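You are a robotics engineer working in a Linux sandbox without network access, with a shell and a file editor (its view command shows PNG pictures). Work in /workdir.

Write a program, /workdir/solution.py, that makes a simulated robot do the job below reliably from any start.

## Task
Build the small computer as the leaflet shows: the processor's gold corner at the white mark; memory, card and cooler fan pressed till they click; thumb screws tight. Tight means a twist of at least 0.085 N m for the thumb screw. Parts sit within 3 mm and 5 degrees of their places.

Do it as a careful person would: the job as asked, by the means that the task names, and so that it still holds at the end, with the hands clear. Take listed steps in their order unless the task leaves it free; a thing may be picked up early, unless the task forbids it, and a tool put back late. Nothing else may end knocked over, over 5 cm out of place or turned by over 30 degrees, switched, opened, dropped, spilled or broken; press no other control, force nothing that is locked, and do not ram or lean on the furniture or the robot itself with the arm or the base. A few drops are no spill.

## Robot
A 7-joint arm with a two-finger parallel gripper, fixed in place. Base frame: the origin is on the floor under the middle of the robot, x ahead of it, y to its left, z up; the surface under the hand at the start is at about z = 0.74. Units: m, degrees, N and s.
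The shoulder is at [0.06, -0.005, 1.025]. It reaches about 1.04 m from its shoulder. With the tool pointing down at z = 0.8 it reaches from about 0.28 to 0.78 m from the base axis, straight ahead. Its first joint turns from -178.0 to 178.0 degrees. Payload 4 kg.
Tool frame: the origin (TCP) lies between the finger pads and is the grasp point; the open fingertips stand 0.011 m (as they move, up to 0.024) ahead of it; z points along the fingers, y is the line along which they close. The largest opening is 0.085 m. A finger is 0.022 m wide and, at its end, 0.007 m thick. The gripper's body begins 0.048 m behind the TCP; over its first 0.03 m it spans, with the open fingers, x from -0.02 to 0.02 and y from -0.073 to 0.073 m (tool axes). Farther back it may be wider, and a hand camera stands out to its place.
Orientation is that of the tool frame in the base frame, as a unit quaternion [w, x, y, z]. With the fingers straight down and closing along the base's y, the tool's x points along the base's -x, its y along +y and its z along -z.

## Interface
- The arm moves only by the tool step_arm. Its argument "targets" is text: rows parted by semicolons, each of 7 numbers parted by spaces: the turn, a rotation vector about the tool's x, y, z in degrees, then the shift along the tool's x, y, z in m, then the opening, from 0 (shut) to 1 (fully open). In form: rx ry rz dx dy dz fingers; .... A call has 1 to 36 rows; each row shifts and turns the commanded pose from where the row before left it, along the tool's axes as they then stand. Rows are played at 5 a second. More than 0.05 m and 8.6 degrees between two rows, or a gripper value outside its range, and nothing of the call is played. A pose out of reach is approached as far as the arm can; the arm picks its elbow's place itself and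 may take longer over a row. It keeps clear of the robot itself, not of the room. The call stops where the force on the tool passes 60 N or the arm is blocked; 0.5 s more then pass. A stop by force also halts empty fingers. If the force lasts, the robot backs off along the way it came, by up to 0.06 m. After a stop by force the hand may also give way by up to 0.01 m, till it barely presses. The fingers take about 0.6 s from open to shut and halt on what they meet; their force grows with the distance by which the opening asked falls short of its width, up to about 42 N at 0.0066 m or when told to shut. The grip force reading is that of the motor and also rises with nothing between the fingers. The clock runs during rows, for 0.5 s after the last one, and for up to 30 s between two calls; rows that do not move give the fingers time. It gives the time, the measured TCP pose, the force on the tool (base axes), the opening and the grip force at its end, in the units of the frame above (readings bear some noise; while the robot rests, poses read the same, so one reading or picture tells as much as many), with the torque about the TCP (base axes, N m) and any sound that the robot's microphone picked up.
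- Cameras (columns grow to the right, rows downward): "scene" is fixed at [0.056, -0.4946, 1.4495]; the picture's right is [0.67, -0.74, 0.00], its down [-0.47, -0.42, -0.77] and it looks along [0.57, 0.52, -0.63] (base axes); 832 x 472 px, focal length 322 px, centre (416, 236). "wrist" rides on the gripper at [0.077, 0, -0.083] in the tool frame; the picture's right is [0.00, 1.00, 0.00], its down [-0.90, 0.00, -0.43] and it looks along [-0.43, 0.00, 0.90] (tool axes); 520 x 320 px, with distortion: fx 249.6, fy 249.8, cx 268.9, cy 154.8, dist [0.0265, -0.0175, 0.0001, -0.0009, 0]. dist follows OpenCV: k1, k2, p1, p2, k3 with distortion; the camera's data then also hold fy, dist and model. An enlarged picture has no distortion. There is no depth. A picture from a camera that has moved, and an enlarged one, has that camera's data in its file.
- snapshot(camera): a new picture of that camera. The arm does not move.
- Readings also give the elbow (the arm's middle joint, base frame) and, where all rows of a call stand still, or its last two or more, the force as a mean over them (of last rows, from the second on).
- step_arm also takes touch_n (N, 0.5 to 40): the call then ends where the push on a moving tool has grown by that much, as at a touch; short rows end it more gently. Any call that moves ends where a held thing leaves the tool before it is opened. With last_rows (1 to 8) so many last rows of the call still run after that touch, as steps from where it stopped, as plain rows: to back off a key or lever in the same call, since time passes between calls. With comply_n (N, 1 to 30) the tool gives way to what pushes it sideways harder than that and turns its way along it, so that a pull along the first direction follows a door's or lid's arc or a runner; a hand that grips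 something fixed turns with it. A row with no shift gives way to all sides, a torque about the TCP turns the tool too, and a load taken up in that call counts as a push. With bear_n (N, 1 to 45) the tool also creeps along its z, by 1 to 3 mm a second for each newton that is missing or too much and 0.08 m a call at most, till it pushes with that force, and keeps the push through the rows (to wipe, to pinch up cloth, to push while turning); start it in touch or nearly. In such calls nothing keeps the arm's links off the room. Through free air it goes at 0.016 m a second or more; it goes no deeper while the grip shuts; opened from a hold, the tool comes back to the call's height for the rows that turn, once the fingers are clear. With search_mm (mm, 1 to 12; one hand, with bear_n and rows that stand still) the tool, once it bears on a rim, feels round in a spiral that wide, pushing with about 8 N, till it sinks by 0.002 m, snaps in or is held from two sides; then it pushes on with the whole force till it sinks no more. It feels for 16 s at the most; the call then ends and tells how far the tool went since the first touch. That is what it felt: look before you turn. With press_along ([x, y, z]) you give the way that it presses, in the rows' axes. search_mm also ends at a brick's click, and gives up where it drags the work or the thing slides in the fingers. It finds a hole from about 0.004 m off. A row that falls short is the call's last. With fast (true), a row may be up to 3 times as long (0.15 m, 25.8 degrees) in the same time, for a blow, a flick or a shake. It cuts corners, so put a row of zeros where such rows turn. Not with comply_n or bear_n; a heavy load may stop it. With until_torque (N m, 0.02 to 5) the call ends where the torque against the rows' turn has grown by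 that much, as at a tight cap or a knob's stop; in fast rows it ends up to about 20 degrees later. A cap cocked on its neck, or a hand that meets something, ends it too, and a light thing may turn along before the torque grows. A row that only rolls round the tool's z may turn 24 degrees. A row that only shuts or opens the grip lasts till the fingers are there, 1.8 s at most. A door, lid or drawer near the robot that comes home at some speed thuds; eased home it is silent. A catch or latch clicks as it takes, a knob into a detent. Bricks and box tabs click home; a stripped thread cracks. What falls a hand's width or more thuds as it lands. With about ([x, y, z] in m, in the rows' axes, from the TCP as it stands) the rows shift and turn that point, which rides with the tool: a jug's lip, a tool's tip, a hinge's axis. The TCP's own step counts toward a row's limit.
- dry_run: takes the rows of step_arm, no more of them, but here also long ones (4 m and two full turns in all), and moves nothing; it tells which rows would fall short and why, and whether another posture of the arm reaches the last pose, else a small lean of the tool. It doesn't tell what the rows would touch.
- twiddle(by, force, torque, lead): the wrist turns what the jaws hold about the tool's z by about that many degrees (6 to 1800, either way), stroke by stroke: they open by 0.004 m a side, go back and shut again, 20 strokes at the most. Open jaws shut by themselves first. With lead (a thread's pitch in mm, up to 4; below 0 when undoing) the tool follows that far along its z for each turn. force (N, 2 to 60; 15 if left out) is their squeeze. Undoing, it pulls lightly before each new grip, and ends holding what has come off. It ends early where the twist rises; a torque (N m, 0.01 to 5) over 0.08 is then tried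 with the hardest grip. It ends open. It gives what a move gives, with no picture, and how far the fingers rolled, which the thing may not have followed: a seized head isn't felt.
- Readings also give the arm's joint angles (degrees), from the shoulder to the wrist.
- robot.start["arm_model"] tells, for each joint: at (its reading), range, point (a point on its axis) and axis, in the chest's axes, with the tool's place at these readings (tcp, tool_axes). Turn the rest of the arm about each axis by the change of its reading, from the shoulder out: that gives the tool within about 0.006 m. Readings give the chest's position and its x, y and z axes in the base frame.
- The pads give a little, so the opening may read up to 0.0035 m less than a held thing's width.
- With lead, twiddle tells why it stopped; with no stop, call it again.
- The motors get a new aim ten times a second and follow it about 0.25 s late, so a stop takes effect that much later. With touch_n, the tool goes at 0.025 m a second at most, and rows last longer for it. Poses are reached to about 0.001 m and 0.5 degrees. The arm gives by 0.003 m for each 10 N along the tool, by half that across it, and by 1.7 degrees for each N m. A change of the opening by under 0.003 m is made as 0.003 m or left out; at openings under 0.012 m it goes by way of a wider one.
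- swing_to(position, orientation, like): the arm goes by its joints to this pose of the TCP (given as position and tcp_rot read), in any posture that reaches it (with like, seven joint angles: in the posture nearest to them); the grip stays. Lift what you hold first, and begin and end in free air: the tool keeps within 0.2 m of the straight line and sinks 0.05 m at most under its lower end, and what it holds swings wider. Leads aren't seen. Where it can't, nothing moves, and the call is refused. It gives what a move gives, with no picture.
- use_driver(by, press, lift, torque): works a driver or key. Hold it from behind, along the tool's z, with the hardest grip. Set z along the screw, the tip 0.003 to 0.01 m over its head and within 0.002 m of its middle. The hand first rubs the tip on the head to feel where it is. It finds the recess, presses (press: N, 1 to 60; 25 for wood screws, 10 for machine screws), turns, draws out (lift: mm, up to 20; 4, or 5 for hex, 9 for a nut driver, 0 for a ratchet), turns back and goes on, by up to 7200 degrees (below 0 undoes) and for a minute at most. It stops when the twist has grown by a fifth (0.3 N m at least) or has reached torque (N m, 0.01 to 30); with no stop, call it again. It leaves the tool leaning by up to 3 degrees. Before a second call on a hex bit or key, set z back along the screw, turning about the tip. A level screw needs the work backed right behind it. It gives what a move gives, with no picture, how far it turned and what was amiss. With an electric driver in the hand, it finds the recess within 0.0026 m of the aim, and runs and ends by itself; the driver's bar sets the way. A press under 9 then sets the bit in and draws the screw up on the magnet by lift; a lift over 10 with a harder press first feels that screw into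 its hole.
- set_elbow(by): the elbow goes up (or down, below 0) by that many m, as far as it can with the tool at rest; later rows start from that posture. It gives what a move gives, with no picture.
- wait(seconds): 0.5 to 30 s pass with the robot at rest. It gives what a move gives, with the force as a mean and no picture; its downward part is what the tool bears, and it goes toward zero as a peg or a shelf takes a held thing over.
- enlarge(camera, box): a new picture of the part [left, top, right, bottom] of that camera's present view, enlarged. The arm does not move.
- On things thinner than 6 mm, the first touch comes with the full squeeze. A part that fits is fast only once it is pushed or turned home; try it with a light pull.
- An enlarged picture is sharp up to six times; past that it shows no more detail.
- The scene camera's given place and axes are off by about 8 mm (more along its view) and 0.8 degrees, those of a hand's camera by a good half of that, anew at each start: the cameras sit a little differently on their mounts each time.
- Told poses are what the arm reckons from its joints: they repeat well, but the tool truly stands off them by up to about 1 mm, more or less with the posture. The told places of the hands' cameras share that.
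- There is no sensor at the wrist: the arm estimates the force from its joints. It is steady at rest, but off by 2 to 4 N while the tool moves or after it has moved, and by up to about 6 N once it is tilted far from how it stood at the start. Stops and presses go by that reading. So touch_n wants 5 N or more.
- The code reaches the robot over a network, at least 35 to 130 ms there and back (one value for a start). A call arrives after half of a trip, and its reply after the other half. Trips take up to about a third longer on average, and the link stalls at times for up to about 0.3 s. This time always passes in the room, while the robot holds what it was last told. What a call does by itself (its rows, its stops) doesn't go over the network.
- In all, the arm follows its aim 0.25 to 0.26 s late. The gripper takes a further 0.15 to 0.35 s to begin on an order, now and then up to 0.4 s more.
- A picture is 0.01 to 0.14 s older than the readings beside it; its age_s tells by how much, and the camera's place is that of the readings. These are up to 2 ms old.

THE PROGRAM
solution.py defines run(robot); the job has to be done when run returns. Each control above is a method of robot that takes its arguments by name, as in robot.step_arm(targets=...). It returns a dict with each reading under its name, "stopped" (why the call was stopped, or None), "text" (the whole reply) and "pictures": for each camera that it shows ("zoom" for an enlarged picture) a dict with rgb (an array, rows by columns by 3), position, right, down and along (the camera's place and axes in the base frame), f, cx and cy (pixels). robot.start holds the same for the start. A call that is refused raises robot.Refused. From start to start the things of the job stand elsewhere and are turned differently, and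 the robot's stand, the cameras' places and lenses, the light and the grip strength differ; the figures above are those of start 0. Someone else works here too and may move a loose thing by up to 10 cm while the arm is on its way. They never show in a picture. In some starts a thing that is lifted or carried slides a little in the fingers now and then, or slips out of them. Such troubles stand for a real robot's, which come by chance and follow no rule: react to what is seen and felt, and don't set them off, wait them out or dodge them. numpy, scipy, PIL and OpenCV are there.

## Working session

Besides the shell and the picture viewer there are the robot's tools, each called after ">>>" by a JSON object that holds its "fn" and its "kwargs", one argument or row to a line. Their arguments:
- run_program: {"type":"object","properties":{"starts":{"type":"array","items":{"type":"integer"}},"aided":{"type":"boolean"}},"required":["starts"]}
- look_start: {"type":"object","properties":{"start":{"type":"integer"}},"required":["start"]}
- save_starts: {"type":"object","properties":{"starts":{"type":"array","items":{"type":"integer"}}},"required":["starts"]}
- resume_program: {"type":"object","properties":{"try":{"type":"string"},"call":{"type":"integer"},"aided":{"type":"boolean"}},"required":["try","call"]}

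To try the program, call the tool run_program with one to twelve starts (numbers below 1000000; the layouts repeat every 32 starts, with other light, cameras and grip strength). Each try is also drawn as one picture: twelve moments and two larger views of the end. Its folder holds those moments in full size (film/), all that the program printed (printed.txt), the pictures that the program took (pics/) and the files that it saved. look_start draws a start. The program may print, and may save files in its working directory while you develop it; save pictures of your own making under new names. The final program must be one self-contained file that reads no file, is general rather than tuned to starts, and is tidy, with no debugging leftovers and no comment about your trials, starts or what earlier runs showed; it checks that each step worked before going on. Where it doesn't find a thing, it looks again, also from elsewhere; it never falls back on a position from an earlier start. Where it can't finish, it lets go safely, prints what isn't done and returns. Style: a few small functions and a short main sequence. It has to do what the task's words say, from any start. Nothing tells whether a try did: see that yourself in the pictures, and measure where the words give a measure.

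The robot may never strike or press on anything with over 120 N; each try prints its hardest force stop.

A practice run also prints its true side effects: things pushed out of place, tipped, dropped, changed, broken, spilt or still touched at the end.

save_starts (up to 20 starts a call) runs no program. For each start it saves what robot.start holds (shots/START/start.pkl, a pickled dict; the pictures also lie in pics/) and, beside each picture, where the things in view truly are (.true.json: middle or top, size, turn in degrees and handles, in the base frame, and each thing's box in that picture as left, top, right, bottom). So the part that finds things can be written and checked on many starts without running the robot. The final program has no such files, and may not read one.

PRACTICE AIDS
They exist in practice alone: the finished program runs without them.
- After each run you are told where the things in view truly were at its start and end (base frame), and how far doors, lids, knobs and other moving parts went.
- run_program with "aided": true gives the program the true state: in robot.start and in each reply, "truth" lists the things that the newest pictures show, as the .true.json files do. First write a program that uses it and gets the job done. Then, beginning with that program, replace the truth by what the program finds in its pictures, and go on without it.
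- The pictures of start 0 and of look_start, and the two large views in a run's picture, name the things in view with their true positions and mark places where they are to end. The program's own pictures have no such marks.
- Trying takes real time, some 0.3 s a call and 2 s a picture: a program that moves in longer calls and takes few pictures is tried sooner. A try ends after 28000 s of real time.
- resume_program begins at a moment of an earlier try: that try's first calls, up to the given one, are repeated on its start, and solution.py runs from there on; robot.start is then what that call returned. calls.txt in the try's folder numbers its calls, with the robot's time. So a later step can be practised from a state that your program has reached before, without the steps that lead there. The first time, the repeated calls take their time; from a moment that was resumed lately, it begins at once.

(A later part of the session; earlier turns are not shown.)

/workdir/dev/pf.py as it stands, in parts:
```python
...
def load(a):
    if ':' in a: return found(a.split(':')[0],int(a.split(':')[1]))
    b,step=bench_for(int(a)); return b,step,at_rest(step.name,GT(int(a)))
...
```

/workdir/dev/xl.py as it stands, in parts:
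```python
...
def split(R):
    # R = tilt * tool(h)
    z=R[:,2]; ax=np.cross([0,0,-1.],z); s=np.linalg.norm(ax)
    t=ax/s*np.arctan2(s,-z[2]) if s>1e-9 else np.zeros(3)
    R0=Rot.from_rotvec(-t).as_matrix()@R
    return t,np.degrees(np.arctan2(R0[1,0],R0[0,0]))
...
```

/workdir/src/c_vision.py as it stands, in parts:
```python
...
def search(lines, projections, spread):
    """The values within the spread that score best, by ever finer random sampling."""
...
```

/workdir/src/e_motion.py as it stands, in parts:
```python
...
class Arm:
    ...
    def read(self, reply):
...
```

```bash
cd /workdir && grep -n "== step 10" runs/049_start144/log.txt | head; awk '/== step 10/{f=1} /== step 11/{f=0} f' runs/049_start144/log.txt | grep -v "^ *c[0-9]* .*enlarge\|snapshot" | cut -c1-170 | head -90
```

```text
494:== step 10 cage after call 366 cpu 85
== step 10 cage after call 366 cpu 85
  c367 1002s go<travel<inspect 15  [ 553.8  105.1 1045.2] F [1.4, 0.6, 0.4] M [-0.23, 0.26, 0.25] w 85.1 g 0.1 j3,7 [1.5, 1.0]  mean force: [1.35, 0.31, 0.64] | joints al
   fit#135 inspect d [ 0.3  -0.29 -0.    0.   -0.    0.12] m 0.85 cpu 0.3
   fit#136 inspect d [-0.3   0.29 -0.    0.    0.    0.1 ] m 0.76 cpu 0.3
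   colour_errors [0.2  0.35]
   plan case hold [ -0.   -20.    46.71] [ 0.  0. -1.] lean 0 0 [42. 22.  0. 54.] cost 5 cpu 1.1
  c369 1013s go<travel<approach 36  [653.4  50.6 846.2] F [1.3, 1.0, 1.9] M [-0.23, 0.19, 0.27] w 74.3 g 0.2 j3,7 [33.5, -125.7]  mean force: [1.24, 0.68, 1.46] | joints 
   fit#137 approach d [-0.53 -0.24 -0.39  0.   -0.    0.01] m 0.92 cpu 0.3
  c371 1014s go<move<approach 3  [653.5  51.  825. ] F [1.1, -1.4, 0.8] M [0.19, 0.21, 0.22] w 54.5 g 0.0 j3,7 [32.9, -125.3]  mean force: [1.24, -1.25, 0.52] | joints al
  c372 1017s go<take<move_part 10 {'touch_n': 8} [653.5  52.1 790.3] F [1.2, 0.7, 0.1] M [-0.07, 0.29, 0.3] w 54.5 g 0.1 j3,7 [31.5, -123.6]  mean force: [1.08, 0.72, -0.
  c373 1018s go<move<align 3  [653.6  51.1 786.2] F [1.2, 0.3, -0.2] M [0.0, 0.17, 0.41] w 54.5 g 0.1 j3,7 [31.6, -123.8]  mean force: [1.0, 0.3, -0.08] | joints allow a 
felt [ 0.15 -0.48  0.13 -0.04  0.11 -0.23]
  c374 1020s grip<take<move_part 3  [654.   51.7 786.8] F [1.6, -0.6, 4.0] M [-0.03, 0.26, 0.34] w 42.1 g 48.4 j3,7 [31.8, -124.3]  mean force: [0.92, -0.38, 1.72] | join
  c375 1022s shift<lift<take 8 {'touch_n': 20} [653.4  51.5 811.6] F [0.7, -1.0, -0.9] M [0.06, 0.07, 0.21] w 42.1 g 49.0 j3,7 [32.6, -125.0]  joints allow a turn about t
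  c376 1030s go<travel<insert 36  [516.6 382.9 831.5] F [-0.2, 0.8, -0.5] M [-0.18, -0.1, 0.04] w 42.1 g 48.2 j3,7 [-9.7, -0.4]  joints allow a turn about the tool's z of
  c377 1032s go<travel<insert 4  [516.5 382.7 831.1] F [0.8, 1.5, -2.7] M [-0.25, 0.05, 0.04] w 42.1 g 48.4 j3,7 [-9.7, -0.4]  mean force: [0.76, 1.45, -2.43] | joints al
   fit#138 measure_held d [-0.1  -1.94 -0.   -0.   -0.    0.22] m 0.39 cpu 1.1
   fit#139 measure_held d [-0.06 -0.96  2.35 -0.   -0.    0.08] m 0.42 cpu 1.2
   fit#140 measure_held d [ 0.   -2.52  2.12  1.29  0.   -0.01] m 0.45 cpu 1.2
held [-1.94  0.02 -0.   -0.   -0.    0.22] 0.39
   fit#141 insert d [-0.39  0.07 -0.48  0.    0.   -0.05] m 0.68 cpu 0.7
  c382 1039s go<move<align 4  [518.9 384.7 816.1] F [1.3, -2.6, -1.5] M [0.49, 0.04, 0.23] w 42.1 g 48.3 j3,7 [-9.3, -0.8]  mean force: [1.18, -1.88, -1.52] | joints allo
  c383 1040s go<move<align 3  [519.  384.8 815.6] F [0.2, -1.7, -1.9] M [0.37, -0.11, 0.33] w 42.1 g 48.3 j3,7 [-9.3, -0.8]  mean force: [0.24, -1.73, -1.97] | joints all
  c384 1042s shift<lower<insert 15 {'touch_n': 7} [519.6 385.3 811.2] F [0.0, 0.6, 0.7] M [-0.06, -0.1, 0.33] w 42.1 g 48.8 j3,7 [-9.4, -0.6] STOP stopped in row 8: the f
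depth [-0.    0.48  8.45 -0.51 -0.08  0.32]
  c385 1060s lower<insert<build_in 4 {'bear_n': 10, 'search_mm': 3} [520.2 385.1 810.6] F [2.3, 1.2, 9.7] M [-0.19, 0.15, 0.28] w 42.1 g 48.3 j3,7 [-9.2, -0.9]  mean forc
  c386 1061s shift<lower<insert 4  [519.  384.  810.6] F [0.9, 1.0, 4.3] M [-0.11, 0.19, 0.29] w 42.1 g 48.5 j3,7 [-9.3, -0.5]  mean force: [1.26, 0.8, 3.94] | joints all
searched [ 0.52 -0.48  8.   -0.05 -0.15  0.42]
  c387 1063s shift<insert<build_in 4  [518.1 384.1 818.3] F [0.2, -0.3, -3.6] M [0.1, 0.07, 0.19] w 42.1 g 48.1 j3,7 [-9.4, -0.5]  joints allow a turn about the tool's z 
  c388 1065s go<move<insert 7  [519.7 384.5 832.5] F [0.0, -0.9, -2.2] M [0.23, 0.07, 0.02] w 42.1 g 48.9 j3,7 [-9.5, -0.3]  mean force: [0.04, -0.91, -2.15] | joints all
   fit#142 measure_held d [-0.03  1.66 -0.   -0.    0.    0.05] m 0.5 cpu 1.1
   fit#143 measure_held d [-0.03  1.67  2.83 -0.    0.    0.04] m 0.5 cpu 1.1
   fit#144 measure_held d [ 0.09  3.47  1.76 -0.2   0.   -0.18] m 0.5 cpu 1.3
held [ 1.66  0.01 -0.    0.    0.    0.05] 0.5
   fit#145 insert d [-0.12  0.22 -0.39  0.    0.   -0.06] m 0.67 cpu 0.6
  c393 1072s go<move<align 4  [516.6 381.5 814.9] F [-0.8, -1.8, -1.6] M [0.37, -0.14, 0.29] w 42.1 g 48.2 j3,7 [-9.2, -0.9]  mean force: [-0.44, -1.59, -1.56] | joints a
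  c394 1074s go<move<align 3  [516.2 382.8 816.1] F [1.2, -1.0, 1.3] M [0.19, 0.11, 0.16] w 42.1 g 48.4 j3,7 [-9.5, -0.7]  mean force: [1.09, -1.32, 0.59] | joints allow 
  c395 1075s go<move<align 3  [516.6 381.9 815.1] F [0.1, -1.8, -2.6] M [0.15, -0.1, 0.04] w 42.1 g 48.3 j3,7 [-9.4, -0.6]  mean force: [0.95, -0.76, -0.53] | joints allo
  c396 1077s shift<lower<insert 15 {'touch_n': 7} [516.9 382.5 810.9] F [1.1, -0.6, 1.0] M [0.07, 0.17, 0.28] w 42.1 g 48.4 j3,7 [-9.3, -0.7] STOP stopped in row 8: the f
depth [ 0.23  0.54  8.35  0.1  -0.09  0.21]
  c397 1094s lower<insert<build_in 4 {'bear_n': 10, 'search_mm': 3} [520.4 384.4 809.8] F [-1.2, -0.4, 5.7] M [-0.2, 0.23, 0.0] w 42.1 g 48.5 j3,7 [-9.4, 0.4]  mean force
  c398 1096s shift<lower<insert 4  [520.9 384.  810.1] F [-0.2, 0.2, 3.4] M [-0.07, 0.03, 0.24] w 42.1 g 48.4 j3,7 [-9.3, -0.1]  mean force: [-0.17, 0.25, 3.4] | joints a
searched [ 1.89  4.34  7.51 -0.   -0.04  0.36]
  c399 1097s shift<insert<build_in 4  [521.4 383.5 816.7] F [0.8, 0.0, -1.7] M [0.01, -0.07, 0.2] w 42.1 g 47.8 j3,7 [-9.4, 0.0]  joints allow a turn about the tool's z o
  c400 1100s go<move<insert 8  [516.3 382.2 832.6] F [1.1, -2.1, -2.1] M [0.48, 0.04, 0.17] w 42.1 g 48.8 j3,7 [-9.2, -0.8]  mean force: [1.13, -1.98, -1.95] | joints all
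   fit#146 measure_held d [-0.05 -1.52 -0.    0.   -0.    0.05] m 0.42 cpu 1.3
   fit#147 measure_held d [ 0.14 -3.3  -0.69 -1.99  0.   -0.27] m 0.43 cpu 1.3
   fit#148 measure_held d [-0.01 -1.52  3.07 -0.    0.   -0.01] m 0.42 cpu 1.3
   fit#149 measure_held d [ 0.01  2.74  1.83 -0.45  0.   -0.03] m 0.45 cpu 1.2
   fit#150 measure_held d [ 0.56  4.84 -0.51 -1.   -0.66 -0.11] m 0.45 cpu 1.4
held [-1.52  0.04  0.    0.    0.    0.05] 0.42
   fit#151 insert d [ 0.18 -0.34 -0.42  0.    0.    0.05] m 0.67 cpu 0.6
  c405 1110s go<move<align 4  [518.5 384.4 815.8] F [1.4, -0.7, -1.0] M [0.22, 0.37, 0.37] w 42.1 g 48.5 j3,7 [-9.2, -0.7]  mean force: [1.25, -0.66, -0.84] | joints allo
  c406 1113s shift<lower<insert 16 {'touch_n': 7} [519.3 385.  810.1] F [-0.4, 0.2, 0.1] M [0.14, 0.07, 0.44] w 42.1 g 48.2 j3,7 [-9.1, -0.8] STOP stopped in row 10: the 
depth [ 0.06  1.03  7.51 -0.   -0.04 -0.2 ]
  c407 1131s lower<insert<build_in 4 {'bear_n': 10, 'search_mm': 3} [519.1 387.6 808.9] F [3.5, -3.4, 6.6] M [0.28, 0.38, 0.25] w 42.1 g 48.6 j3,7 [-8.6, -0.2]  mean forc
  c408 1132s shift<lower<insert 4  [518.1 387.5 809.1] F [3.4, -0.4, 0.2] M [0.11, 0.11, 0.21] w 42.1 g 48.7 j3,7 [-8.7, 0.1]  mean force: [3.35, -0.44, 0.3] | joints all
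searched [-2.16  1.28  6.26 -0.83 -1.44  2.16]
  c409 1134s shift<insert<build_in 4  [516.8 387.9 815.1] F [2.1, 1.5, -1.1] M [-0.12, 0.23, 0.23] w 42.1 g 48.3 j3,7 [-8.8, 0.1]  joints allow a turn about the tool's z 
  c410 1136s go<move<insert 8  [518.8 384.1 832.7] F [0.7, -1.0, -2.8] M [0.34, 0.04, 0.23] w 42.1 g 48.8 j3,7 [-9.2, 0.0]  mean force: [0.51, -0.84, -2.78] | joints allo
   fit#152 measure_held d [-0.04  0.62  0.    0.   -0.    0.01] m 0.38 cpu 0.9
   fit#153 measure_held d [ 0.05  1.18 -0.47 -1.42  0.   -0.11] m 0.46 cpu 0.9
   fit#154 measure_held d [-0.11  0.67  3.53  0.   -0.    0.2 ] m 0.39 cpu 0.9
   fit#155 measure_held d [-0.   -5.31  0.46 -4.33 -0.    0.08] m 0.47 cpu 0.9
   fit#156 measure_held d [ 0.14  4.98 -0.65 -1.66 -0.11 -0.07] m 0.45 cpu 1.1
held [0.62 0.03 0.   0.   0.   0.01] 0.38
   fit#157 insert d [-0.09  0.28 -0.31  0.    0.    0.  ] m 0.68 cpu 0.7
  c415 1145s go<move<align 4  [517.4 382.4 815.5] F [0.4, 1.3, -0.9] M [-0.06, -0.01, 0.35] w 42.1 g 48.4 j3,7 [-9.2, -0.4]  mean force: [0.25, 0.87, -1.38] | joints allo
  c416 1147s shift<lower<insert 15 {'touch_n': 7} [517.8 383.  809.2] F [2.5, -1.1, 0.6] M [0.3, 0.39, 0.33] w 42.1 g 48.4 j3,7 [-9.1, -0.4] STOP stopped in row 9: the fo
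depth [ 0.41  0.32  6.58 -0.11 -0.    0.02]
  c417 1164s lower<insert<build_in 4 {'bear_n': 10, 'search_mm': 3} [517.  382.2 809.3] F [0.9, 2.6, 6.9] M [-0.19, 0.23, 0.27] w 42.1 g 48.0 j3,7 [-9.4, 0.9]  mean force
  c418 1166s shift<lower<insert 4  [516.9 380.1 809.2] F [1.3, 1.7, 3.5] M [0.02, 0.23, 0.19] w 42.1 g 48.5 j3,7 [-9.1, 0.1]  mean force: [1.25, 1.7, 3.54] | joints allow
searched [ 1.65 -1.86  6.8   0.51 -0.01  0.53]
  c419 1167s shift<insert<build_in 4  [515.8 378.3 815.2] F [2.2, 0.2, -0.6] M [0.08, 0.4, 0.27] w 42.1 g 48.2 j3,7 [-9.2, 0.2]  joints allow a turn about the tool's z of
  c420 1170s go<move<insert 8  [517.7 383.2 832.5] F [1.8, 0.2, -0.7] M [-0.02, 0.17, 0.2] w 42.1 g 48.4 j3,7 [-9.3, 0.2]  mean force: [1.64, 0.37, -0.87] | joints allow 
   fit#158 measure_held d [ 0.07 -0.45 -0.    0.    0.   -0.23] m 0.36 cpu 0.9
   fit#159 measure_held d [-0.04 -4.8  -0.96 -2.9  -0.    0.06] m 0.44 cpu 1.2
   fit#160 measure_held d [-0.01 -1.83  3.88 -0.   -0.    0.  ] m 0.39 cpu 1.2
   fit#161 measure_held d [-0.01  2.98  2.98  0.15 -0.    0.05] m 0.42 cpu 1.2
   fit#162 measure_held d [ 0.62  4.09 -0.29 -1.69 -0.53 -0.3 ] m 0.42 cpu 1.3
held [-3.26  0.02  0.02  0.    2.9   0.06] 0.44
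   fit#163 insert d [-0.01 -0.18 -0.49  0.    0.   -0.04] m 0.66 cpu 0.7
  c425 1180s go<move<align 4  [520.3 385.8 816.1] F [1.3, 0.7, -1.5] M [-0.03, 0.1, 0.31] w 42.1 g 48.5 j3,7 [-9.0, -1.1]  mean force: [0.84, 0.4, -1.2] | joints allow a 
  c426 1181s go<move<align 3  [519.6 385.8 815.2] F [0.9, 1.5, -1.5] M [-0.14, 0.14, 0.29] w 42.1 g 47.7 j3,7 [-9.1, -0.8]  mean force: [1.03, 0.64, -1.39] | joints allow
  c427 1182s go<move<align 3  [519.9 385.1 816. ] F [0.7, -0.2, -1.9] M [0.08, 0.11, 0.3] w 42.1 g 48.2 j3,7 [-9.1, -0.7]  mean force: [0.52, -0.14, -1.91] | joints allow
  c428 1184s go<move<align 3  [519.8 386.  815.7] F [0.4, -1.3, -0.8] M [0.31, 0.03, 0.34] w 42.1 g 47.5 j3,7 [-9.1, -0.8]  mean force: [0.67, -0.91, -0.59] | joints allo
  c429 1186s shift<lower<insert 15 {'touch_n': 7} [520.  385.9 810.3] F [0.7, 0.1, 1.7] M [0.09, 0.18, 0.31] w 42.1 g 49.1 j3,7 [-9.1, -0.6] STOP stopped in row 10: the f
depth [-0.1   0.96  7.49 -0.28 -0.01  0.1 ]
  c430 1196s lower<insert<build_in 4 {'bear_n': 10, 'search_mm': 3} [524.1 393.5 808.8] F [-0.3, -1.6, 6.7] M [-0.23, 0.33, 0.46] w 42.1 g 47.9 j3,7 [-9.9, 2.3]  mean for
  c431 1197s shift<lower<insert 4  [524.4 393.8 809.1] F [1.3, -3.2, 1.1] M [0.06, 0.07, 0.44] w 42.1 g 48.0 j3,7 [-9.9, 2.0]  mean force: [1.01, -3.01, 1.13] | joints al
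```

```bash
cd /workdir && cat > dev/hv.py <<'E'
# hv.py RUNPREFIX...: first in-hand measure of each step (dx, match)
import glob,sys,re,numpy as np,collections
R=collections.defaultdict(list)
for d in sorted(g for a in sys.argv[1:] for g in glob.glob('/workdir/runs/%s*'%a)):
    try: log=open(d+'/log.txt').read()
    except: continue
    for s in re.split('== step ',log)[1:]:
        k=' '.join(s.split()[:2]); m=re.search(r'\nheld \[([^\]]*)\] ([\d.]+)',s)
        if m: v=np.array(m.group(1).split(),float); R[k].append((v[0],v[1],float(m.group(2)),len(re.findall(r'\ndepth',s)),len(re.findall(r'\nsearched',s)),d[-3:]))
for k,v in R.items():
    a=np.array([x[:5] for x in v]); print(k,len(v),'dx %.2f+-%.2f dy %.2f+-%.2f match %.2f min %.2f attempts %.2f searches %.2f'%(a[:,0].mean(),a[:,0].std(),a[:,1].mean(),a[:,1].std(),a[:,2].mean(),a[:,2].min(),a[:,3].mean(),a[:,4].mean()))
print([(round(x[0],1),x[2],x[4],x[5]) for x in R['10 cage']])
E
python dev/hv.py 034 042 048 049 | cut -c1-1400
```

```text
0 mainboard 48 dx 0.06+-0.38 dy 0.01+-0.05 match 0.67 min 0.26 attempts 1.04 searches 0.08
1 thumb 48 dx -0.15+-0.33 dy -0.04+-0.15 match 0.67 min 0.44 attempts 1.00 searches 0.15
2 thumb 48 dx -0.16+-0.38 dy 0.01+-0.14 match 0.58 min 0.36 attempts 1.00 searches 0.17
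3 processor 48 dx -0.53+-0.47 dy 0.01+-0.09 match 0.66 min 0.53 attempts 1.02 searches 0.02
4 heatsink 48 dx -0.00+-0.42 dy 0.00+-0.03 match 0.78 min 0.50 attempts 1.00 searches 0.00
5 cooler 48 dx -0.20+-0.39 dy 0.00+-0.04 match 0.68 min 0.48 attempts 1.00 searches 0.00
6 card 48 dx 0.10+-0.42 dy -0.04+-0.15 match 0.67 min 0.43 attempts 1.44 searches 0.40
7 memory 48 dx 0.08+-0.42 dy -0.05+-0.20 match 0.70 min 0.52 attempts 1.04 searches 0.08
9 power 48 dx -0.08+-0.36 dy 0.03+-0.09 match 0.73 min 0.57 attempts 1.00 searches 0.23
10 cage 48 dx 0.02+-0.46 dy 0.00+-0.04 match 0.84 min 0.39 attempts 1.12 searches 0.33
11 thumb 48 dx -0.20+-0.51 dy -0.00+-0.22 match 0.67 min 0.39 attempts 1.00 searches 0.04
12 case 48 dx 0.10+-0.77 dy -0.01+-0.13 match 0.76 min 0.57 attempts 1.02 searches 0.12
13 drive 48 dx -0.04+-0.44 dy 0.03+-0.05 match 0.82 min 0.68 attempts 1.15 searches 0.19
14 drive 48 dx -0.00+-0.41 dy -0.01+-0.08 match 0.83 min 0.61 attempts 1.15 searches 0.29
8 memory 47 dx -0.07+-0.29 dy -0.03+-0.12 match 0.71 min 0.54 attempts 1.23 searches 0.09
[(np.float64(0.2), 0.84, 0, 't32'), (np.float64(-0.2), 0.86, 0, 't33'), (np.float64(0.4), 0.78, 0, 't34'), (np.float64(0.2), 0.76, 1, 't35'), (np.float64(-0.1), 0.85, 0, 't36'), (np.float64(-0.1), 0.8, 0, 't37'), (np.float64(-0.2), 0.87, 0, 't38'), (np.float64(-0.2), 0.87, 0, 't39'), (np.float64(-0.1), 0.8, 1, 't40'), (np.float64(-0.4), 0.87, 1, 't41'), (np.float64(-0.1), 0.87, 1, 't42'), (np.float64(-0.2), 0.89, 0, 't43'), (np.float64(-0.2), 0.85, 0, '108'), (np.float64(0.1), 0.88, 0, '109'), (np.float64(-0.1), 0.88, 0, '110'), (np.float64(-0.0), 0.78, 0, '111'), (np.float64(0.3), 0.8, 0, '112'), (np.float64(0.2), 0.81, 0, '113'), (np.float64(-0.1), 0.87, 0, '114'), (np.float64(-0.1), 0.86, 0, '115'), (np.float64(-0.2),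 0.91, 1, 't96'), (np.float64(-0.2), 0.93, 1, 't97'), (np.float64(-0.6), 0.86, 0, 't98'), (np.float64(0.5), 0.92, 0, 't99'), (np.float64(0.2), 0.86, 0, '128'), (np.float64(0.7), 0.88, 1, '129'), (np.float64(-0.0), 0.9, 0, '130'), (np.float64(0.1), 0.87, 0, '131'), (np.float64(0.0), 0.83, 0, '133'), (np.float64(-0.2), 0.91, 0, '134'), (np.float64(-0.4), 0.8, 0, '135'), (np.float64(1.0), 0.88, 0, '136'), (np.float64(0.1), 0.82, 0, '137'), (np.float64(-0.3), 0.85, 0, '138'), (np.float64(1.2), 0.64, 0, '139'), (np.float64(-0.4), 0.81, 1, '140'), (np.float64(0.4), 0.9, 0, '110'), (np.float64(0.3), 0.92, 0, '130'), (np.float64(0.1), 0.89, 0, '131'), (np.float64(-0.2),
```

```bash
cd /workdir && ls runs/049_start144/pics | sed -n '1,3p'; grep -n "37[6-9]\|38[0-1]" runs/049_start144/calls.txt | cut -c1-160 | head -12; cat dev/tt.py | head -20; awk '/== step 10/{f=1} /== step 11/{f=0} f' runs/049_start144/log.txt | grep  "^held\|^result\|TROUBLE\|^depth\|^searched\|plan\|found\|colour" | cut -c1-170 | tail -16
```

```text
000_scene.json
000_scene.png
000_wrist.json
116:116 377.1 s step_arm
117:117 377.2 s enlarge
118:118 377.3 s enlarge
119:119 377.5 s enlarge
120:120 379.0 s enlarge
121:121 380.8 s step_arm
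376:376 1030.2 s step_arm
377:377 1031.7 s step_arm
378:378 1031.8 s enlarge
379:379 1032.0 s enlarge
380:380 1032.1 s enlarge
381:381 1036.5 s enlarge
# truth over time: tt.py RUN NAME
import pickle,sys
T=pickle.load(open(f'/workdir/runs/{sys.argv[1]}/truth.pkl','rb')); seen=[]; lo,hi=(int(a) for a in sys.argv[3:5])
last=None
for k in sorted(T):
    c=sorted((*[round(1000*x) for x in t['centre']],t['tilt']) for t in T[k] if sys.argv[2] in t['name'])
    if c and c!=last and lo<=k<=hi: print(k,*c)
    last=c or last
searched [-2.16  1.28  6.26 -0.83 -1.44  2.16]
held [0.62 0.03 0.   0.   0.   0.01] 0.38
depth [ 0.41  0.32  6.58 -0.11 -0.    0.02]
searched [ 1.65 -1.86  6.8   0.51 -0.01  0.53]
held [-3.26  0.02  0.02  0.    2.9   0.06] 0.44
depth [-0.1   0.96  7.49 -0.28 -0.01  0.1 ]
searched [-3.56  9.66  6.3  -0.24  0.01  3.23]
held [ 0.53 -0.02  0.   -0.    3.43 -0.11] 0.45
depth [-0.45  0.24  8.7  -0.15  0.08 -0.12]
searched [ 0.57 -1.43  0.14 -3.81  0.21  0.5 ]
result [-1.02  0.4  -0.   -0.    0.    0.64] 0.19 askew [ 0.28 -4.29  9.72  1.32 -0.65  0.74] 0.43
TROUBLE Trouble('it does not sit in its place') call 448
   plan case hold [ -0.   -20.    46.71] [ 0.  0. -1.] lean 0 0 [42. 22.  0. 54.] cost 4 cpu 2.8
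held [-0.19 -0.03 -0.    0.   -0.    0.15] 0.82
depth [ 0.4  -0.12 -0.3  -0.34 -0.19 -0.09]
result [ 0.07  0.08 -0.    0.   -0.   -0.1 ] 0.89 askew [ 0.09  0.19 -0.31  0.2  -0.03 -0.1 ] 0.92
```

```bash
cd /workdir && python - <<'E'
import pickle
T=pickle.load(open('runs/049_start144/truth.pkl','rb'))
last=None
for k in sorted(T):
    c=[([round(1000*x) for x in t['centre']],t['yaw'],t['tilt']) for t in T[k] if 'cage' in t['name']]
    if c and c!=last and k<480: print(k,c)
    last=c or last
print([t['yaw'] for t in T[min(T)] if 'computer case' in t['name']])
E
ls runs/049_start144/pics | grep -c png; ls runs/049_start144/pics | grep png | awk 'NR%12==0' | head -30 | tr '\n' ' '; grep -n "colour_errors" -B3 runs/049_start144/log.txt | cut -c1-150 | tail -24; cat src/f_bench.py
```

```text
1 [([651, 49, 763], 131.0, 0)]
371 [([693, 93, 763], 130.0, 0)]
373 [([693, 93, 763], 131.0, 0)]
374 [([697, 89, 763], 131.0, 0)]
375 [([697, 89, 788], 131.0, 0)]
376 [([477, 342, 808], -45.0, 0)]
377 [([477, 342, 807], -45.0, 0)]
382 [([479, 344, 792], -45.0, 0)]
384 [([480, 345, 788], -45.0, 1)]
385 [([480, 345, 788], -46.0, 1)]
386 [([479, 344, 788], -45.0, 1)]
387 [([478, 343, 796], -45.0, 1)]
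388 [([480, 344, 810], -45.0, 1)]
393 [([476, 341, 793], -46.0, 2)]
394 [([476, 343, 794], -46.0, 2)]
395 [([477, 342, 793], -45.0, 1)]
396 [([477, 342, 789], -45.0, 1)]
397 [([481, 343, 789], -44.0, 3)]
398 [([481, 343, 789], -45.0, 2)]
399 [([481, 343, 795], -45.0, 2)]
400 [([476, 342, 811], -45.0, 2)]
405 [([478, 344, 794], -45.0, 2)]
406 [([479, 345, 789], -45.0, 2)]
407 [([480, 345, 790], -44.0, 5)]
408 [([480, 345, 790], -43.0, 4)]
409 [([478, 345, 796], -43.0, 4)]
410 [([479, 343, 813], -45.0, 4)]
415 [([477, 342, 795], -45.0, 3)]
416 [([478, 342, 789], -45.0, 3)]
417 [([478, 341, 789], -44.0, 4)]
418 [([477, 339, 790], -45.0, 4)]
419 [([476, 338, 796], -45.0, 4)]
420 [([478, 342, 814], -45.0, 4)]
421 [([478, 342, 813], -45.0, 4)]
423 [([478, 342, 814], -45.0, 4)]
425 [([480, 346, 794], -46.0, 1)]
426 [([480, 346, 793], -45.0, 1)]
427 [([480, 345, 794], -45.0, 1)]
428 [([480, 346, 794], -45.0, 1)]
429 [([481, 346, 788], -45.0, 1)]
430 [([487, 351, 788], -42.0, 3)]
431 [([487, 352, 788], -42.0, 2)]
432 [([486, 352, 796], -42.0, 2)]
433 [([479, 344, 811], -45.0, 2)]
438 [([476, 343, 794], -45.0, 2)]
439 [([477, 343, 793], -45.0, 4)]
440 [([478, 342, 793], -44.0, 11)]
441 [([478, 342, 792], -45.0, 11)]
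442 [([474, 338, 788], -44.0, 1)]
477 [([475, 338, 788], -44.0, 1)]
478 [([474, 339, 813], -44.0, 0)]
479 [([520, 386, 809], -45.0, 0)]
[]
216
019_zoom.png 042_zoom.png 080_zoom.png 133_zoom.png 186_zoom.png 223_zoom.png 250_zoom.png 301_zoom.png 341_zoom.png 388_zoom.png 422_zoom.png 457_zoom.png 492_zoom.png 520_zoom.png 553_zoom.png 600_zoom.png 632_zoom.png 659_zoom.png 495-  c367 1002s go<travel<inspect 15  [ 553.8  105.1 1045.2] F [1.4, 0.6, 0.4] M [-0.23, 0.26, 0.25] w 85.1 g 0.1 j3,7 [1.5, 1.0]  mean force: [1.35,
496-   fit#135 inspect d [ 0.3  -0.29 -0.    0.   -0.    0.12] m 0.85 cpu 0.3
497-   fit#136 inspect d [-0.3   0.29 -0.    0.    0.    0.1 ] m 0.76 cpu 0.3
498:   colour_errors [0.2  0.35]
--
654-== step 11 thumb screw after call 492 cpu 170
655-  c493 1345s go<travel<inspect 14  [ 312.6  288.2 1044.5] F [1.0, -1.3, 0.0] M [0.34, 0.27, 0.33] w 85.1 g 0.1 j3,7 [-37.7, -0.1]  mean force: [0.
656-   fit#187 inspect d [-0.28  0.11 -0.    0.    0.    0.03] m 0.89 cpu 0.1
657:   colour_errors [1.]
--
704-  c535 1594s go<travel<inspect 31  [ 625.1  147.9 1045. ] F [0.7, -0.3, 1.6] M [0.03, 0.2, 0.22] w 84.9 g 0.0 j3,7 [1.6, 0.6]  mean force: [0.78, 
705-   fit#196 inspect d [ 0.34 -0.33 -0.    0.    0.   -0.18] m 0.73 cpu 0.2
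706-   fit#197 inspect d [-0.35  0.38 -0.   -0.   -0.   -0.17] m 0.62 cpu 0.2
707:   colour_errors [0.03 0.09]
--
735-  c559 1642s go<travel<inspect 15  [ 682.1  354.4 1044.7] F [2.3, 0.0, 0.3] M [0.09, 0.32, 0.22] w 84.9 g 0.1 j3,7 [-2.2, -1.0]  mean force: [2.3,
736-   fit#206 inspect d [-0.26  0.06 -0.    0.   -0.    0.13] m 0.82 cpu 0.2
737-   fit#207 inspect d [ 0.61 -0.04 -0.    0.    0.    0.14] m 0.33 cpu 0.3
738:   colour_errors [0.07 0.85]
--
769-  c584 1691s go<travel<inspect 14  [ 681.9  354.5 1045.7] F [0.1, -0.9, 0.4] M [0.14, 0.08, 0.35] w 85.1 g 0.1 j3,7 [-1.4, -0.7]  mean force: [0.8
770-   fit#218 inspect d [-0.1  -0.11 -0.   -0.   -0.   -0.03] m 0.8 cpu 0.1
771-   fit#219 inspect d [-0.05 -0.3  -0.    0.    0.    0.19] m 0.26 cpu 0.2
772:   colour_errors [0.09 0.62]
# ---------------------------------------------------------------- the bench

LOOK_Z, KIT_Z, LANE_Y = 1045.0, 815.0, 20.0
SURVEY_SPOTS = ((-360, -70), (-140, -130), (100, -130), (340, -130), (470, 0), (300, 100), (-60, 60))


def view_pose(spot, target=None):
    """The tool high over the bench, its camera near the spot and looking straight down or towards the target."""
    heading = bearing(spot)
    outward = frame(rz=heading)[:3, 0]
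    for radius in np.arange(np.clip((spot - SHOULDER) @ outward, 350, 750), 340, -10):
        tilt = 0 if target is None else np.degrees(np.arctan2((target - SHOULDER) @ outward - radius, 400)) - 5
        tool = hand_pose([*(SHOULDER + (radius - 34) * outward)[:2], LOOK_Z], heading, CAMERA_TILT + np.clip(tilt, -14, 15))
        if reachable(tool):
            break
    return tool


class Lot:
    """Parts of one kind that wait together: of the kit, on their stand if they have one, or loose ones."""

    def __init__(self, name, pose=None, seats=None):
        self.name, self.kind, self.pose, self.loose = name, KINDS[name], pose, seats is not None
        self.stand, self.seats = ([], seats) if self.loose else (self.kind.stand, list(self.kind.seats))
        self.missed = False

    def give_up(self, seat):
        """Strikes out the part in this seat, and gives its pose."""
        self.seats = [other for other in self.seats if other is not seat]
        return self.pose @ seat

    def solids(self, but=None):
        return self.stand + [solid for seat in self.seats if seat is not but for solid in placed(self.kind.solids, seat)]


class Bench:
    """What is known of the case, the parts built into it, the kit round it and the part in the hand."""

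    def __init__(self, arm, case):
        self.arm, self.case, self.leaflet = arm, case, None
        self.built, self.lots = [("case", CASE, frame())], [Lot(name) for name in KINDS]
        self.load, self.gripped, self.held, self.doubtful = [], None, None, False
        self.lost, self.failed_holds = None, []

    def assembly(self):
        return [solid for _, solids, pose in self.built for solid in placed(solids, pose)]

    def things(self, but=None):
        """All that stands on the table, as (solids, pose) pairs."""
        lots = [(lot.solids(), lot.pose) for lot in self.lots if lot is not but and lot.pose is not None and lot.solids()]
        return [(self.assembly(), self.case), *lots, (LEAFLET_SPACE, self.leaflet)]

    def poses_of(self, name):
        """Where the parts of a kind are known to be."""
        waiting = [lot.pose @ seat for lot in self.lots if lot.name == name and lot.pose is not None for seat in lot.seats]
        return waiting + [self.case @ pose for other, _, pose in self.built if other == name]

    def goal(self, step):
        if isinstance(step.host, Lot):
            return step.host.pose @ step.place
        return self.case @ next(pose for name, _, pose in self.built if name == step.host) @ step.place

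    def unwind(self):
        """Rises high and takes the arm's plain posture again, if the arm finds a way there."""
        spot = SHOULDER + moved(frame(rz=bearing(moved(self.case, [0, -100, 0]))), [400, 0, 75])
        self.arm.go(raised(self.arm.tool, max(LOOK_Z - self.arm.tool[2, 3], 0)))
        with suppress(Refusal):
            self.arm.swing(hand_pose(spot, bearing(spot)))

    def route(self, goal):
        """A way that takes the hand and its load over the kit and past the front of the leaflet."""
        start = self.arm.tool
        moving = hand(self.arm.width) + CAMERAS + (placed(self.load, self.held) if self.load else [])
        top = max(KIT_Z, *(extent(*thing)[1, 2] for thing in self.things()[:-1]))
        below = max(tool[2, 3] - extent(moving, tool)[0, 2] for tool in self.arm.path([goal]))
        height = max(top + 25 + below, min(start[2, 3], goal[2, 3]))
        ends = [raised(tool, max(height - tool[2, 3], 0)) for tool in (start, goal)]
        lane = [frame(*self.case[:3, 1] * min(LANE_Y - moved(inv(self.case), tool[:3, 3])[1], 0)) @ tool for tool in ends]
        return ends[0], *(lane if height < LOOK_Z - 10 else []), ends[1], goal

    def travel(self, goal, rest=2):
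        """Goes to the goal, and once more by way of the plain posture if the arm falls short or winds itself up."""
        arm = self.arm
        arm.go(*self.route(goal), rest=rest)
        if not arm.is_at(goal) or abs(arm.joints[2]) > 75 and not self.load:
            note("UNWIND", arm.joints)  #D
            self.unwind()
            arm.move(*self.route(goal), rest=rest)


def sight_pads(arm):
    """The open pads as the camera shows them."""
    solids, picture = pads(arm.width), arm.look()
    picture.blockers = []
    pose, _ = fit([picture], solids, arm.tool, [12, 12, 14, 0, 0, 0])
    picture = arm.look(corners(solids, pose), 20)
    picture.blockers = []
    pose, match = fit([picture], solids, pose, [3, 3, 3, 0.6, 0.6, 0.6])
    return (picture, solids, pose, arm.tool), match


def find_case(arm):
    """Looks round from near the robot till the case is in view."""
    first = bearing(arm.tool[:3, 3])
    arm.move(raised(arm.tool, 1100 - arm.tool[2, 3]))
    for turn in (0, 35, -35, 70, -70, 15, -15):
        heading = np.clip(first, 20, 55) + turn
        spot = SHOULDER + moved(frame(rz=heading), [380, 0, 70])
        (arm.move if turn else arm.swing)(hand_pose(spot, heading, CAMERA_TILT + 10))
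        arm.grip(FULL_OPENING)
        (picture, _, seen, tool), match = sight_pads(arm)
        if match > 0.55:
            arm.mount = arm.mount @ inv(picture.pose) @ frame(*(tool - seen)[:3, 3]) @ picture.pose
        picture = arm.look()
        chart = Chart([picture], frame(*SHOULDER[:2], TABLE_Z, rz=heading - 90) @ frame(-450, 250), (900, 500))
        for pose in chart.candidates(placed(CASE, frame(z=8)), [], 2):
            pose, match = fit([picture], CASE, pose @ frame(z=8), [5, 5, 5, 0.5, 0.5, 2])
            if match > 0.45:
                return pose
    raise Trouble("the case was not found")


def calibrate_camera(arm, case):
    """Finds the camera's true place on the hand by looking at the pads, and at the case from several sides."""
    sightings, pad_sightings = [], []
    for x, y, turn, pitch in ((0, -60, 0, 25), (90, -20, -70, 10), (0, 10, 0, 0), (-90, -20, 70, 10), (0, -60, 0, 25)):
        arm.move(hand_pose(moved(case, [x, y, 190]), yaw_of(case) + 90 + turn, pitch), rest=4)
        picture = arm.look(corners(CASE, case))
        pose, match = fit([picture], CASE, case, [5, 5, 5, 0.7, 0.7, 1])
        if match > 0.45:
            sightings.append((picture, CASE, pose, None))
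        sighting, match = sight_pads(arm)
        if match > 0.6:
            pad_sightings.append(sighting)
    if len(sightings) < 3 or not pad_sightings:
        raise Trouble("the hand camera could not be calibrated")
    arm.mount = calibrate(sightings + pad_sightings, arm.mount)
    pose, _ = fit([arm.look(corners(CASE, case))], CASE, case, [5, 5, 5, 0.7, 0.7, 1])
    return frame(*pose[:2, 3], FLOOR_Z, rz=yaw_of(pose))


def find_case_again(bench):
    """Looks where the case stands now, as it may have been pushed."""
    arm = bench.arm
    arm.opening = FULL_OPENING
    bench.travel(view_pose(moved(bench.case, [0, -60, 0]), bench.case[:3, 3]), rest=4)
    pose, match = refit([arm.look(corners(CASE, bench.case), 30)], bench.assembly(), bench.case)
    if match > 0.35:
        bench.case = raised(pose, FLOOR_Z - pose[2, 3])


def survey(bench, shift=(0, 0)):
    """Looks over the whole bench and notes where the leaflet and the kit stand."""
    arm, pictures = bench.arm, []
    arm.opening = FULL_OPENING
    arm.move(raised(arm.tool, LOOK_Z - arm.tool[2, 3]))
    for spot in SURVEY_SPOTS:
        arm.move(view_pose(moved(bench.case, [*np.add(spot, shift), 0])))
        pictures.append(arm.look())
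    if bench.leaflet is None:
        behind = [bench.case @ frame(x, y, -8) for x in (-70, 0, 50) for y in (240, 310)]
        bench.leaflet, _ = max((fit(pictures, LEAFLET, pose, [60, 50, 0, 0, 0, 16]) for pose in behind), key=lambda f: f[1])

    def confirm(lot, poses, enough):
        best = enough
        for pose in poses:
            nearest = sorted(pictures, key=lambda picture: norm((picture.pose - pose)[:2, 3]))[:3]
            pose, match = fit(nearest, lot.solids(), frame(*pose[:2, 3], TABLE_Z, rz=yaw_of(pose)), [3, 3, 0, 0, 0, 3])
            if match > best:
                lot.pose, best = pose, match
            if match > 0.62:
                return

    waiting = [lot for lot in bench.lots if lot.seats and not lot.loose]
    for lot in waiting:
        known, lot.pose = lot.pose, None
        confirm(lot, [] if known is None else [known], 0.5)
    chart = Chart(pictures, bench.case @ frame(-640, -300, -8), (1380, 720))
    for count, enough in ((2, 0.55), (8, 0.42)):
        for lot in waiting:
            if lot.pose is None:
                confirm(lot, chart.candidates(lot.solids(), bench.things(), count), enough)


def inspect(bench, lot):
    """Looks at a lot from the side that tells which way round it is; tells whether it is there."""
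    arm, kind, solids, pose = bench.arm, lot.kind, lot.solids(), lot.pose
    if kind.front is None:
        view = view_pose(moved(bench.case, [-60, -60, 0]) * 0.2 + pose[:3, 3] * 0.8, pose[:3, 3])
    else:
        face = pose @ frame(rz=kind.front)
        view = min((view_pose(moved(face, [side * 180, 0, 0]), pose[:3, 3]) for side in BOTH), key=lambda tool: (
            abs((inv(face) @ tool @ arm.camera)[0, 3]) < 110, norm(tool[:3, 3] - moved(bench.case, [100, -100, 0]))))
    arm.opening = FULL_OPENING
    bench.travel(view)
    arm.raise_elbow()
    picture = arm.look(corners(solids, pose), 15)
    picture.blockers += bench.things(but=lot)
    poses, matches = zip(*(fit([picture], solids, pose @ frame(rz=turn), [5, 5, 0, 0, 0, 4])
                           for turn in range(0, 360 // kind.symmetry, 90 if lot.name == "processor" else 180)))
    best = np.argmax(25 * np.array(matches) - np.log(colour_errors(picture, solids, poses)))
    lot.pose = poses[best] if matches[best] > 0.4 else None
    return lot.pose is not None
```

```bash
cd /workdir; ls runs/049_start144 | head -20; ls runs/049_start144 | wc -l; cat src/c_vision.py | sed -n '95,209p'; cat build.sh; ls dev
```

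```text
calls.txt
film
film.png
find01.pkl
fits
found01.jpg
log.txt
lost01.pkl
pics
printed.txt
solution.py
state00.pkl
state01.pkl
state02.pkl
state03.pkl
state04.pkl
state05.pkl
state06.pkl
state07.pkl
state08.pkl
28
    """For each row of candidate pixels, the summed evidence that the outline lies there."""
    image = line.picture.rgb
    smooth = cv2.GaussianBlur(image, (0, 0), blur)
    ahead, behind = (sampled(smooth, pixels + side * blur * line.across) for side in (1, -1))
    strength = edge_strength(ahead - behind, line.contrast.astype(np.float32)) / ((ahead + behind).mean(-1) + 40)
    return (strength / (strength + 0.12)).sum(1)


def edge_gaps(line, pixels, reach):
    """How far across the outline the best edge near each point lies, and how much it counts."""
    steps = np.arange(-np.ceil(2 * reach) - 1.5, np.ceil(2 * reach) + 2)
    smooth = cv2.GaussianBlur(line.picture.rgb, (0, 0), 0.7)
    path = pixels[:, None] + steps[:, None] * line.across[:, None]
    profile = np.mean([sampled(smooth, path + k * line.across[:, None, ::-1] * [1, -1]) for k in (-1.5, 0, 1.5)], 0)
    strength = edge_strength(np.diff(profile, axis=1), line.contrast[:, None])
    before, middle, after = strength[:, :-2], strength[:, 1:-1], strength[:, 2:]
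    gaps = steps[1:-2] + 0.5 + 0.5 * (before - after) / np.minimum(before - 2 * middle + after, -1e-6)
    clear = middle / (profile[:, 1:-2].mean(-1) + 40)
    weight = (middle > before) * (middle >= after) * clear ** 2 / (clear ** 2 + 0.03 ** 2) * np.exp(-(gaps / reach) ** 2)
    best = (np.arange(len(pixels)), weight.argmax(1))
    return np.where(weight[best] > 0, gaps[best], 0), weight[best]


def rates(project, values):
    """The change of projected pixels for each of the values."""
    here = project(values)
    return np.stack([(project(values + 0.01 * unit) - here) / 0.01 for unit in np.eye(len(values))], -1)


def refine(lines, projections, spread, reaches=(3, 2, 1.5, 1.2, 1.2)):
    """Values, with the prior spread given, that bring the outlines onto edges; and the share that matches."""
    values = np.zeros(len(spread))
    for reach in reaches:
        matrix = np.diag(1 / np.maximum(spread, 1e-4) ** 2)
        pull, weights = -matrix @ values, []
        for line, project in zip(lines, projections):
            gaps, weight = edge_gaps(line, project(values), reach)
            rate = np.einsum("nij,ni->nj", rates(project, values), line.across)
            matrix += rate.T @ (rate * weight[:, None])
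            pull += rate.T @ (gaps * weight)
            weights.append(weight)
        values = values + np.linalg.solve(matrix, pull)
    return values, np.mean(np.concatenate(weights))


def search(lines, projections, spread):
    """The values within the spread that score best, by ever finer random sampling."""
    zero, random = np.zeros(len(spread)), np.random.default_rng(0)
    linear = [(project(zero), rates(project, zero)) for project in projections]
    swing = max(np.sqrt(((rate * spread) ** 2).sum((1, 2)).mean()) for _, rate in linear)
    best, scale = zero[None], 1.0
    while scale == 1.0 or scale * swing > 3:
        count = 1500 if scale == 1.0 else 500
        tries = np.r_[best, best[random.integers(len(best), size=count)]
                      + random.uniform(-1, 1, (count, len(spread))) * spread * scale]
        tries = np.clip(tries, -1.3 * spread, 1.3 * spread)
        scores = 0
        for line, (pixels, rate) in zip(lines, linear):
            few = slice(None, None, 1 + len(pixels) // 300)
            thin = Outline(line.picture, *(part[few] for part in line[1:]))
            scores += few.step * edge_scores(thin, pixels[few] + np.einsum("nij,kj->kni", rate[few], tries),
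                                             max(1.0, scale * swing / 10))
        best, scale = tries[np.argsort(-scores)[:12]], scale / 2.5
    return best[0]


def fit(pictures, solids, pose, spread, around=(), pivot=None):
    """The pose of a part near the given one, and the share of its edges that the pictures confirm.

    The spread tells how far off the pose may be along and about the axes of the pivot, by default level ones.
    """
    if pivot is None:
        pivot = frame(*extent(solids, pose).mean(0), rz=yaw_of(pose))
    spread, inner = np.array(spread, float), inv(pivot) @ pose
    solids = placed(solids, inner)
    for stage in ("wide", "narrow", "fine"):
        lines = [line for line in (outline(p, solids, pivot, around) for p in pictures) if len(line.points) > 8]
        if not lines:
            return pose, 0.0
        projections = [lambda values, line=line, view=inv(line.picture.pose) @ pivot:
                       line.picture.pixels(moved(view @ frame(*values), line.points)) for line in lines]
        if stage == "fine":
            values, match = refine(lines, projections, np.minimum(spread, 1.0))
        else:
            values = search(lines, projections, spread if stage == "wide" else spread / 5)
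        pivot = pivot @ frame(*values)
    return pivot @ inner, match


def refit(pictures, solids, pose, around=()):
    """Like fit, for a thing on the table that is about where it was unless the pictures clearly show it pushed away."""
    near = fit(pictures, solids, pose, [2, 2, 1, 0, 0, 0.5], around)
    far = fit(pictures, solids, pose, [30, 30, 0.5, 0, 0, 15], around) if near[1] < 0.48 else near
    return far if far[1] > max(near[1] + 0.1, 0.5) else near


def calibrate(sightings, mount):
    """Where the camera truly sits on the hand, from (picture, solids, pose, fixed) sightings of one thing and the pads."""
    marks = []
    for picture, solids, pose, fixed in sightings:
        points = outline(picture, solids, pose, spacing=40).points
        marks.append((picture, points, picture.pixels(moved(inv(picture.pose) @ pose, points)), pose if fixed is None else fixed))
    loose = [k for k, sighting in enumerate(sightings) if sighting[3] is None]

    def misses(values):
        camera, shifts = mount @ frame(*values[:6]), values[12:].reshape(-1, 6)
        poses = {k: marks[loose[0]][3] @ frame(*values[6:12]) @ frame(*shift) for k, shift in zip(loose, shifts)}
        errors = [(picture.pixels(moved(inv(picture.told @ camera) @ poses.get(k, pose), points)) - pixels).ravel()
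                  * 5 / np.sqrt(len(points)) for k, (picture, points, pixels, pose) in enumerate(marks)]
        level = (marks[loose[0]][3] @ frame(*values[6:12]))[:2, 2] / 0.001
        return np.concatenate([*errors, (shifts / [0.3, 0.3, 0.3, 0.05, 0.05, 0.05]).ravel(), level])

    return mount @ frame(*least_squares(misses, np.zeros(12 + 6 * len(loose)), loss="soft_l1").x[:6])


#!/bin/bash
# build.sh final | build.sh '{cfg}' [experiment.py]
cd /workdir; cat src/[a-z]_*.py > solution.py
if [ "$1" != final ]; then echo "CFG = ${1:-dict()}" >> solution.py; cat dev/wrap.py $2 >> solution.py; else sed -i '/#D$/d' solution.py; fi
python -c "import ast;ast.parse(open('solution.py').read())"
__pycache__
at.py
ba1.py
ck.py
cl.sh
col.py
dp.py
dr.py
e1.py
e10.py
e11.py
e2.py
e3.py
e4.py
e5.py
e6.py
e7.py
e8.py
e9.py
ei.py
ej.py
elib.py
ev.py
ev2.py
ev3.py
fp.py
fs.sh
gm.py
gt.py
h1.py
heldstat.py
heldtruth.py
hg.py
hv.py
ld.py
lf.py
lg.sh
m1.py
m10.py
m11.py
m2.py
m3.py
m4.py
m5.py
m6.py
m7.py
m8.py
m9.py
mg.py
mt.py
mt2.py
mv.py
oc.sh
ov.sh
ow.sh
pf.py
pl.py
pl2.py
pl3.py
pn.py
rf.py
sh.py
sl.py
sn.py
sq.py
st.py
st1.sh
sub.py
sv.py
track.py
tt.py
tw.py
wrap.py
xl.py
```

```bash
cd /workdir && ls runs/049_start144/fits | sed -n '136,141p'; grep -n "fits" -A6 dev/wrap.py | head -30; cat dev/ov.sh; head -30 dev/lf.py
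```

```text
097.pkl
098.jpg
098.pkl
099.jpg
099.pkl
100.jpg
27:        os.makedirs('fits', exist_ok=True); cv2.imwrite('fits/%03d.jpg' % _L['pic'], np.hstack(ims))
28:        pickle.dump((pks, tup(solids), pose, spread, [(tup(S), w) for S, w in around], q, m), open('fits/%03d.pkl' % _L['pic'], 'wb'))
29-    return q, m
30-_ce = colour_errors
31-def colour_errors(*a):
32-    e = _ce(*a); note('   colour_errors', e); return e
33-_pg = plan_move
34-def plan_move(bench, step, lot, seat, moves):
#!/bin/bash
# ov.sh RUN [from] [to]: overview of plans, finds and troubles
sed -n "/== step ${2:-0} /,\$p" runs/$1/log.txt | sed "/== step ${3:-99} /q" | grep -e "== step" -e "   plan" -e FOUND -e TROUBLE -e "GAVE UP" -e likely -e "^END" -e Error | sed -e 's/  */ /g' -e 's/-0\. /0 /g;s/-0\.\]/0]/g' -e 's/array//g' -e "s/[(),']//g" -e 's/\[ /[/g' -e 's/\. / /g;s/\.\]/]/g' | cut -c1-${4:-150}
# run the finder on saved drops, sequentially per run (earlier found parts become known things)
exec(open('/workdir/dev/ld.py').read())
import os,multiprocessing as mp
cv2.setNumThreads(1)
def draw(p,solids,pose,around=()):
    l=outline(p,solids,pose,around,4); im=p.rgb[...,::-1].astype(np.uint8).copy()
    if len(l.points):
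        uv=p.pixels(moved(inv(p.pose)@pose,l.points)); g,w=edge_gaps(l,uv,1.2)
        for u,k in zip(uv,w): cv2.circle(im,(int(u[0]*16),int(u[1]*16)),14,(0,255,0) if k>.4 else (255,0,255),-1,cv2.LINE_AA,4)
    return im
def known_before(i):
    run=os.path.dirname(FILES[i]); out=[]
    if '025' in run: return out
    for j in range(i):
        if os.path.dirname(FILES[j])==run and os.path.exists(f'/workdir/tmp/lf/gt{j}.pkl'):
            n,p=pickle.load(open(f'/workdir/tmp/lf/gt{j}.pkl','rb')); out.append((KINDS[n].solids,p))
    return out
def err(d,pose):
    t=d['truth']; c=moved(pose,extent(KINDS[d['name']].solids).mean(0))
    return norm(c-1000*np.array(t['centre'])), np.degrees(np.arccos(np.clip(pose[2,2],-1,1)))-t['tilt']
```

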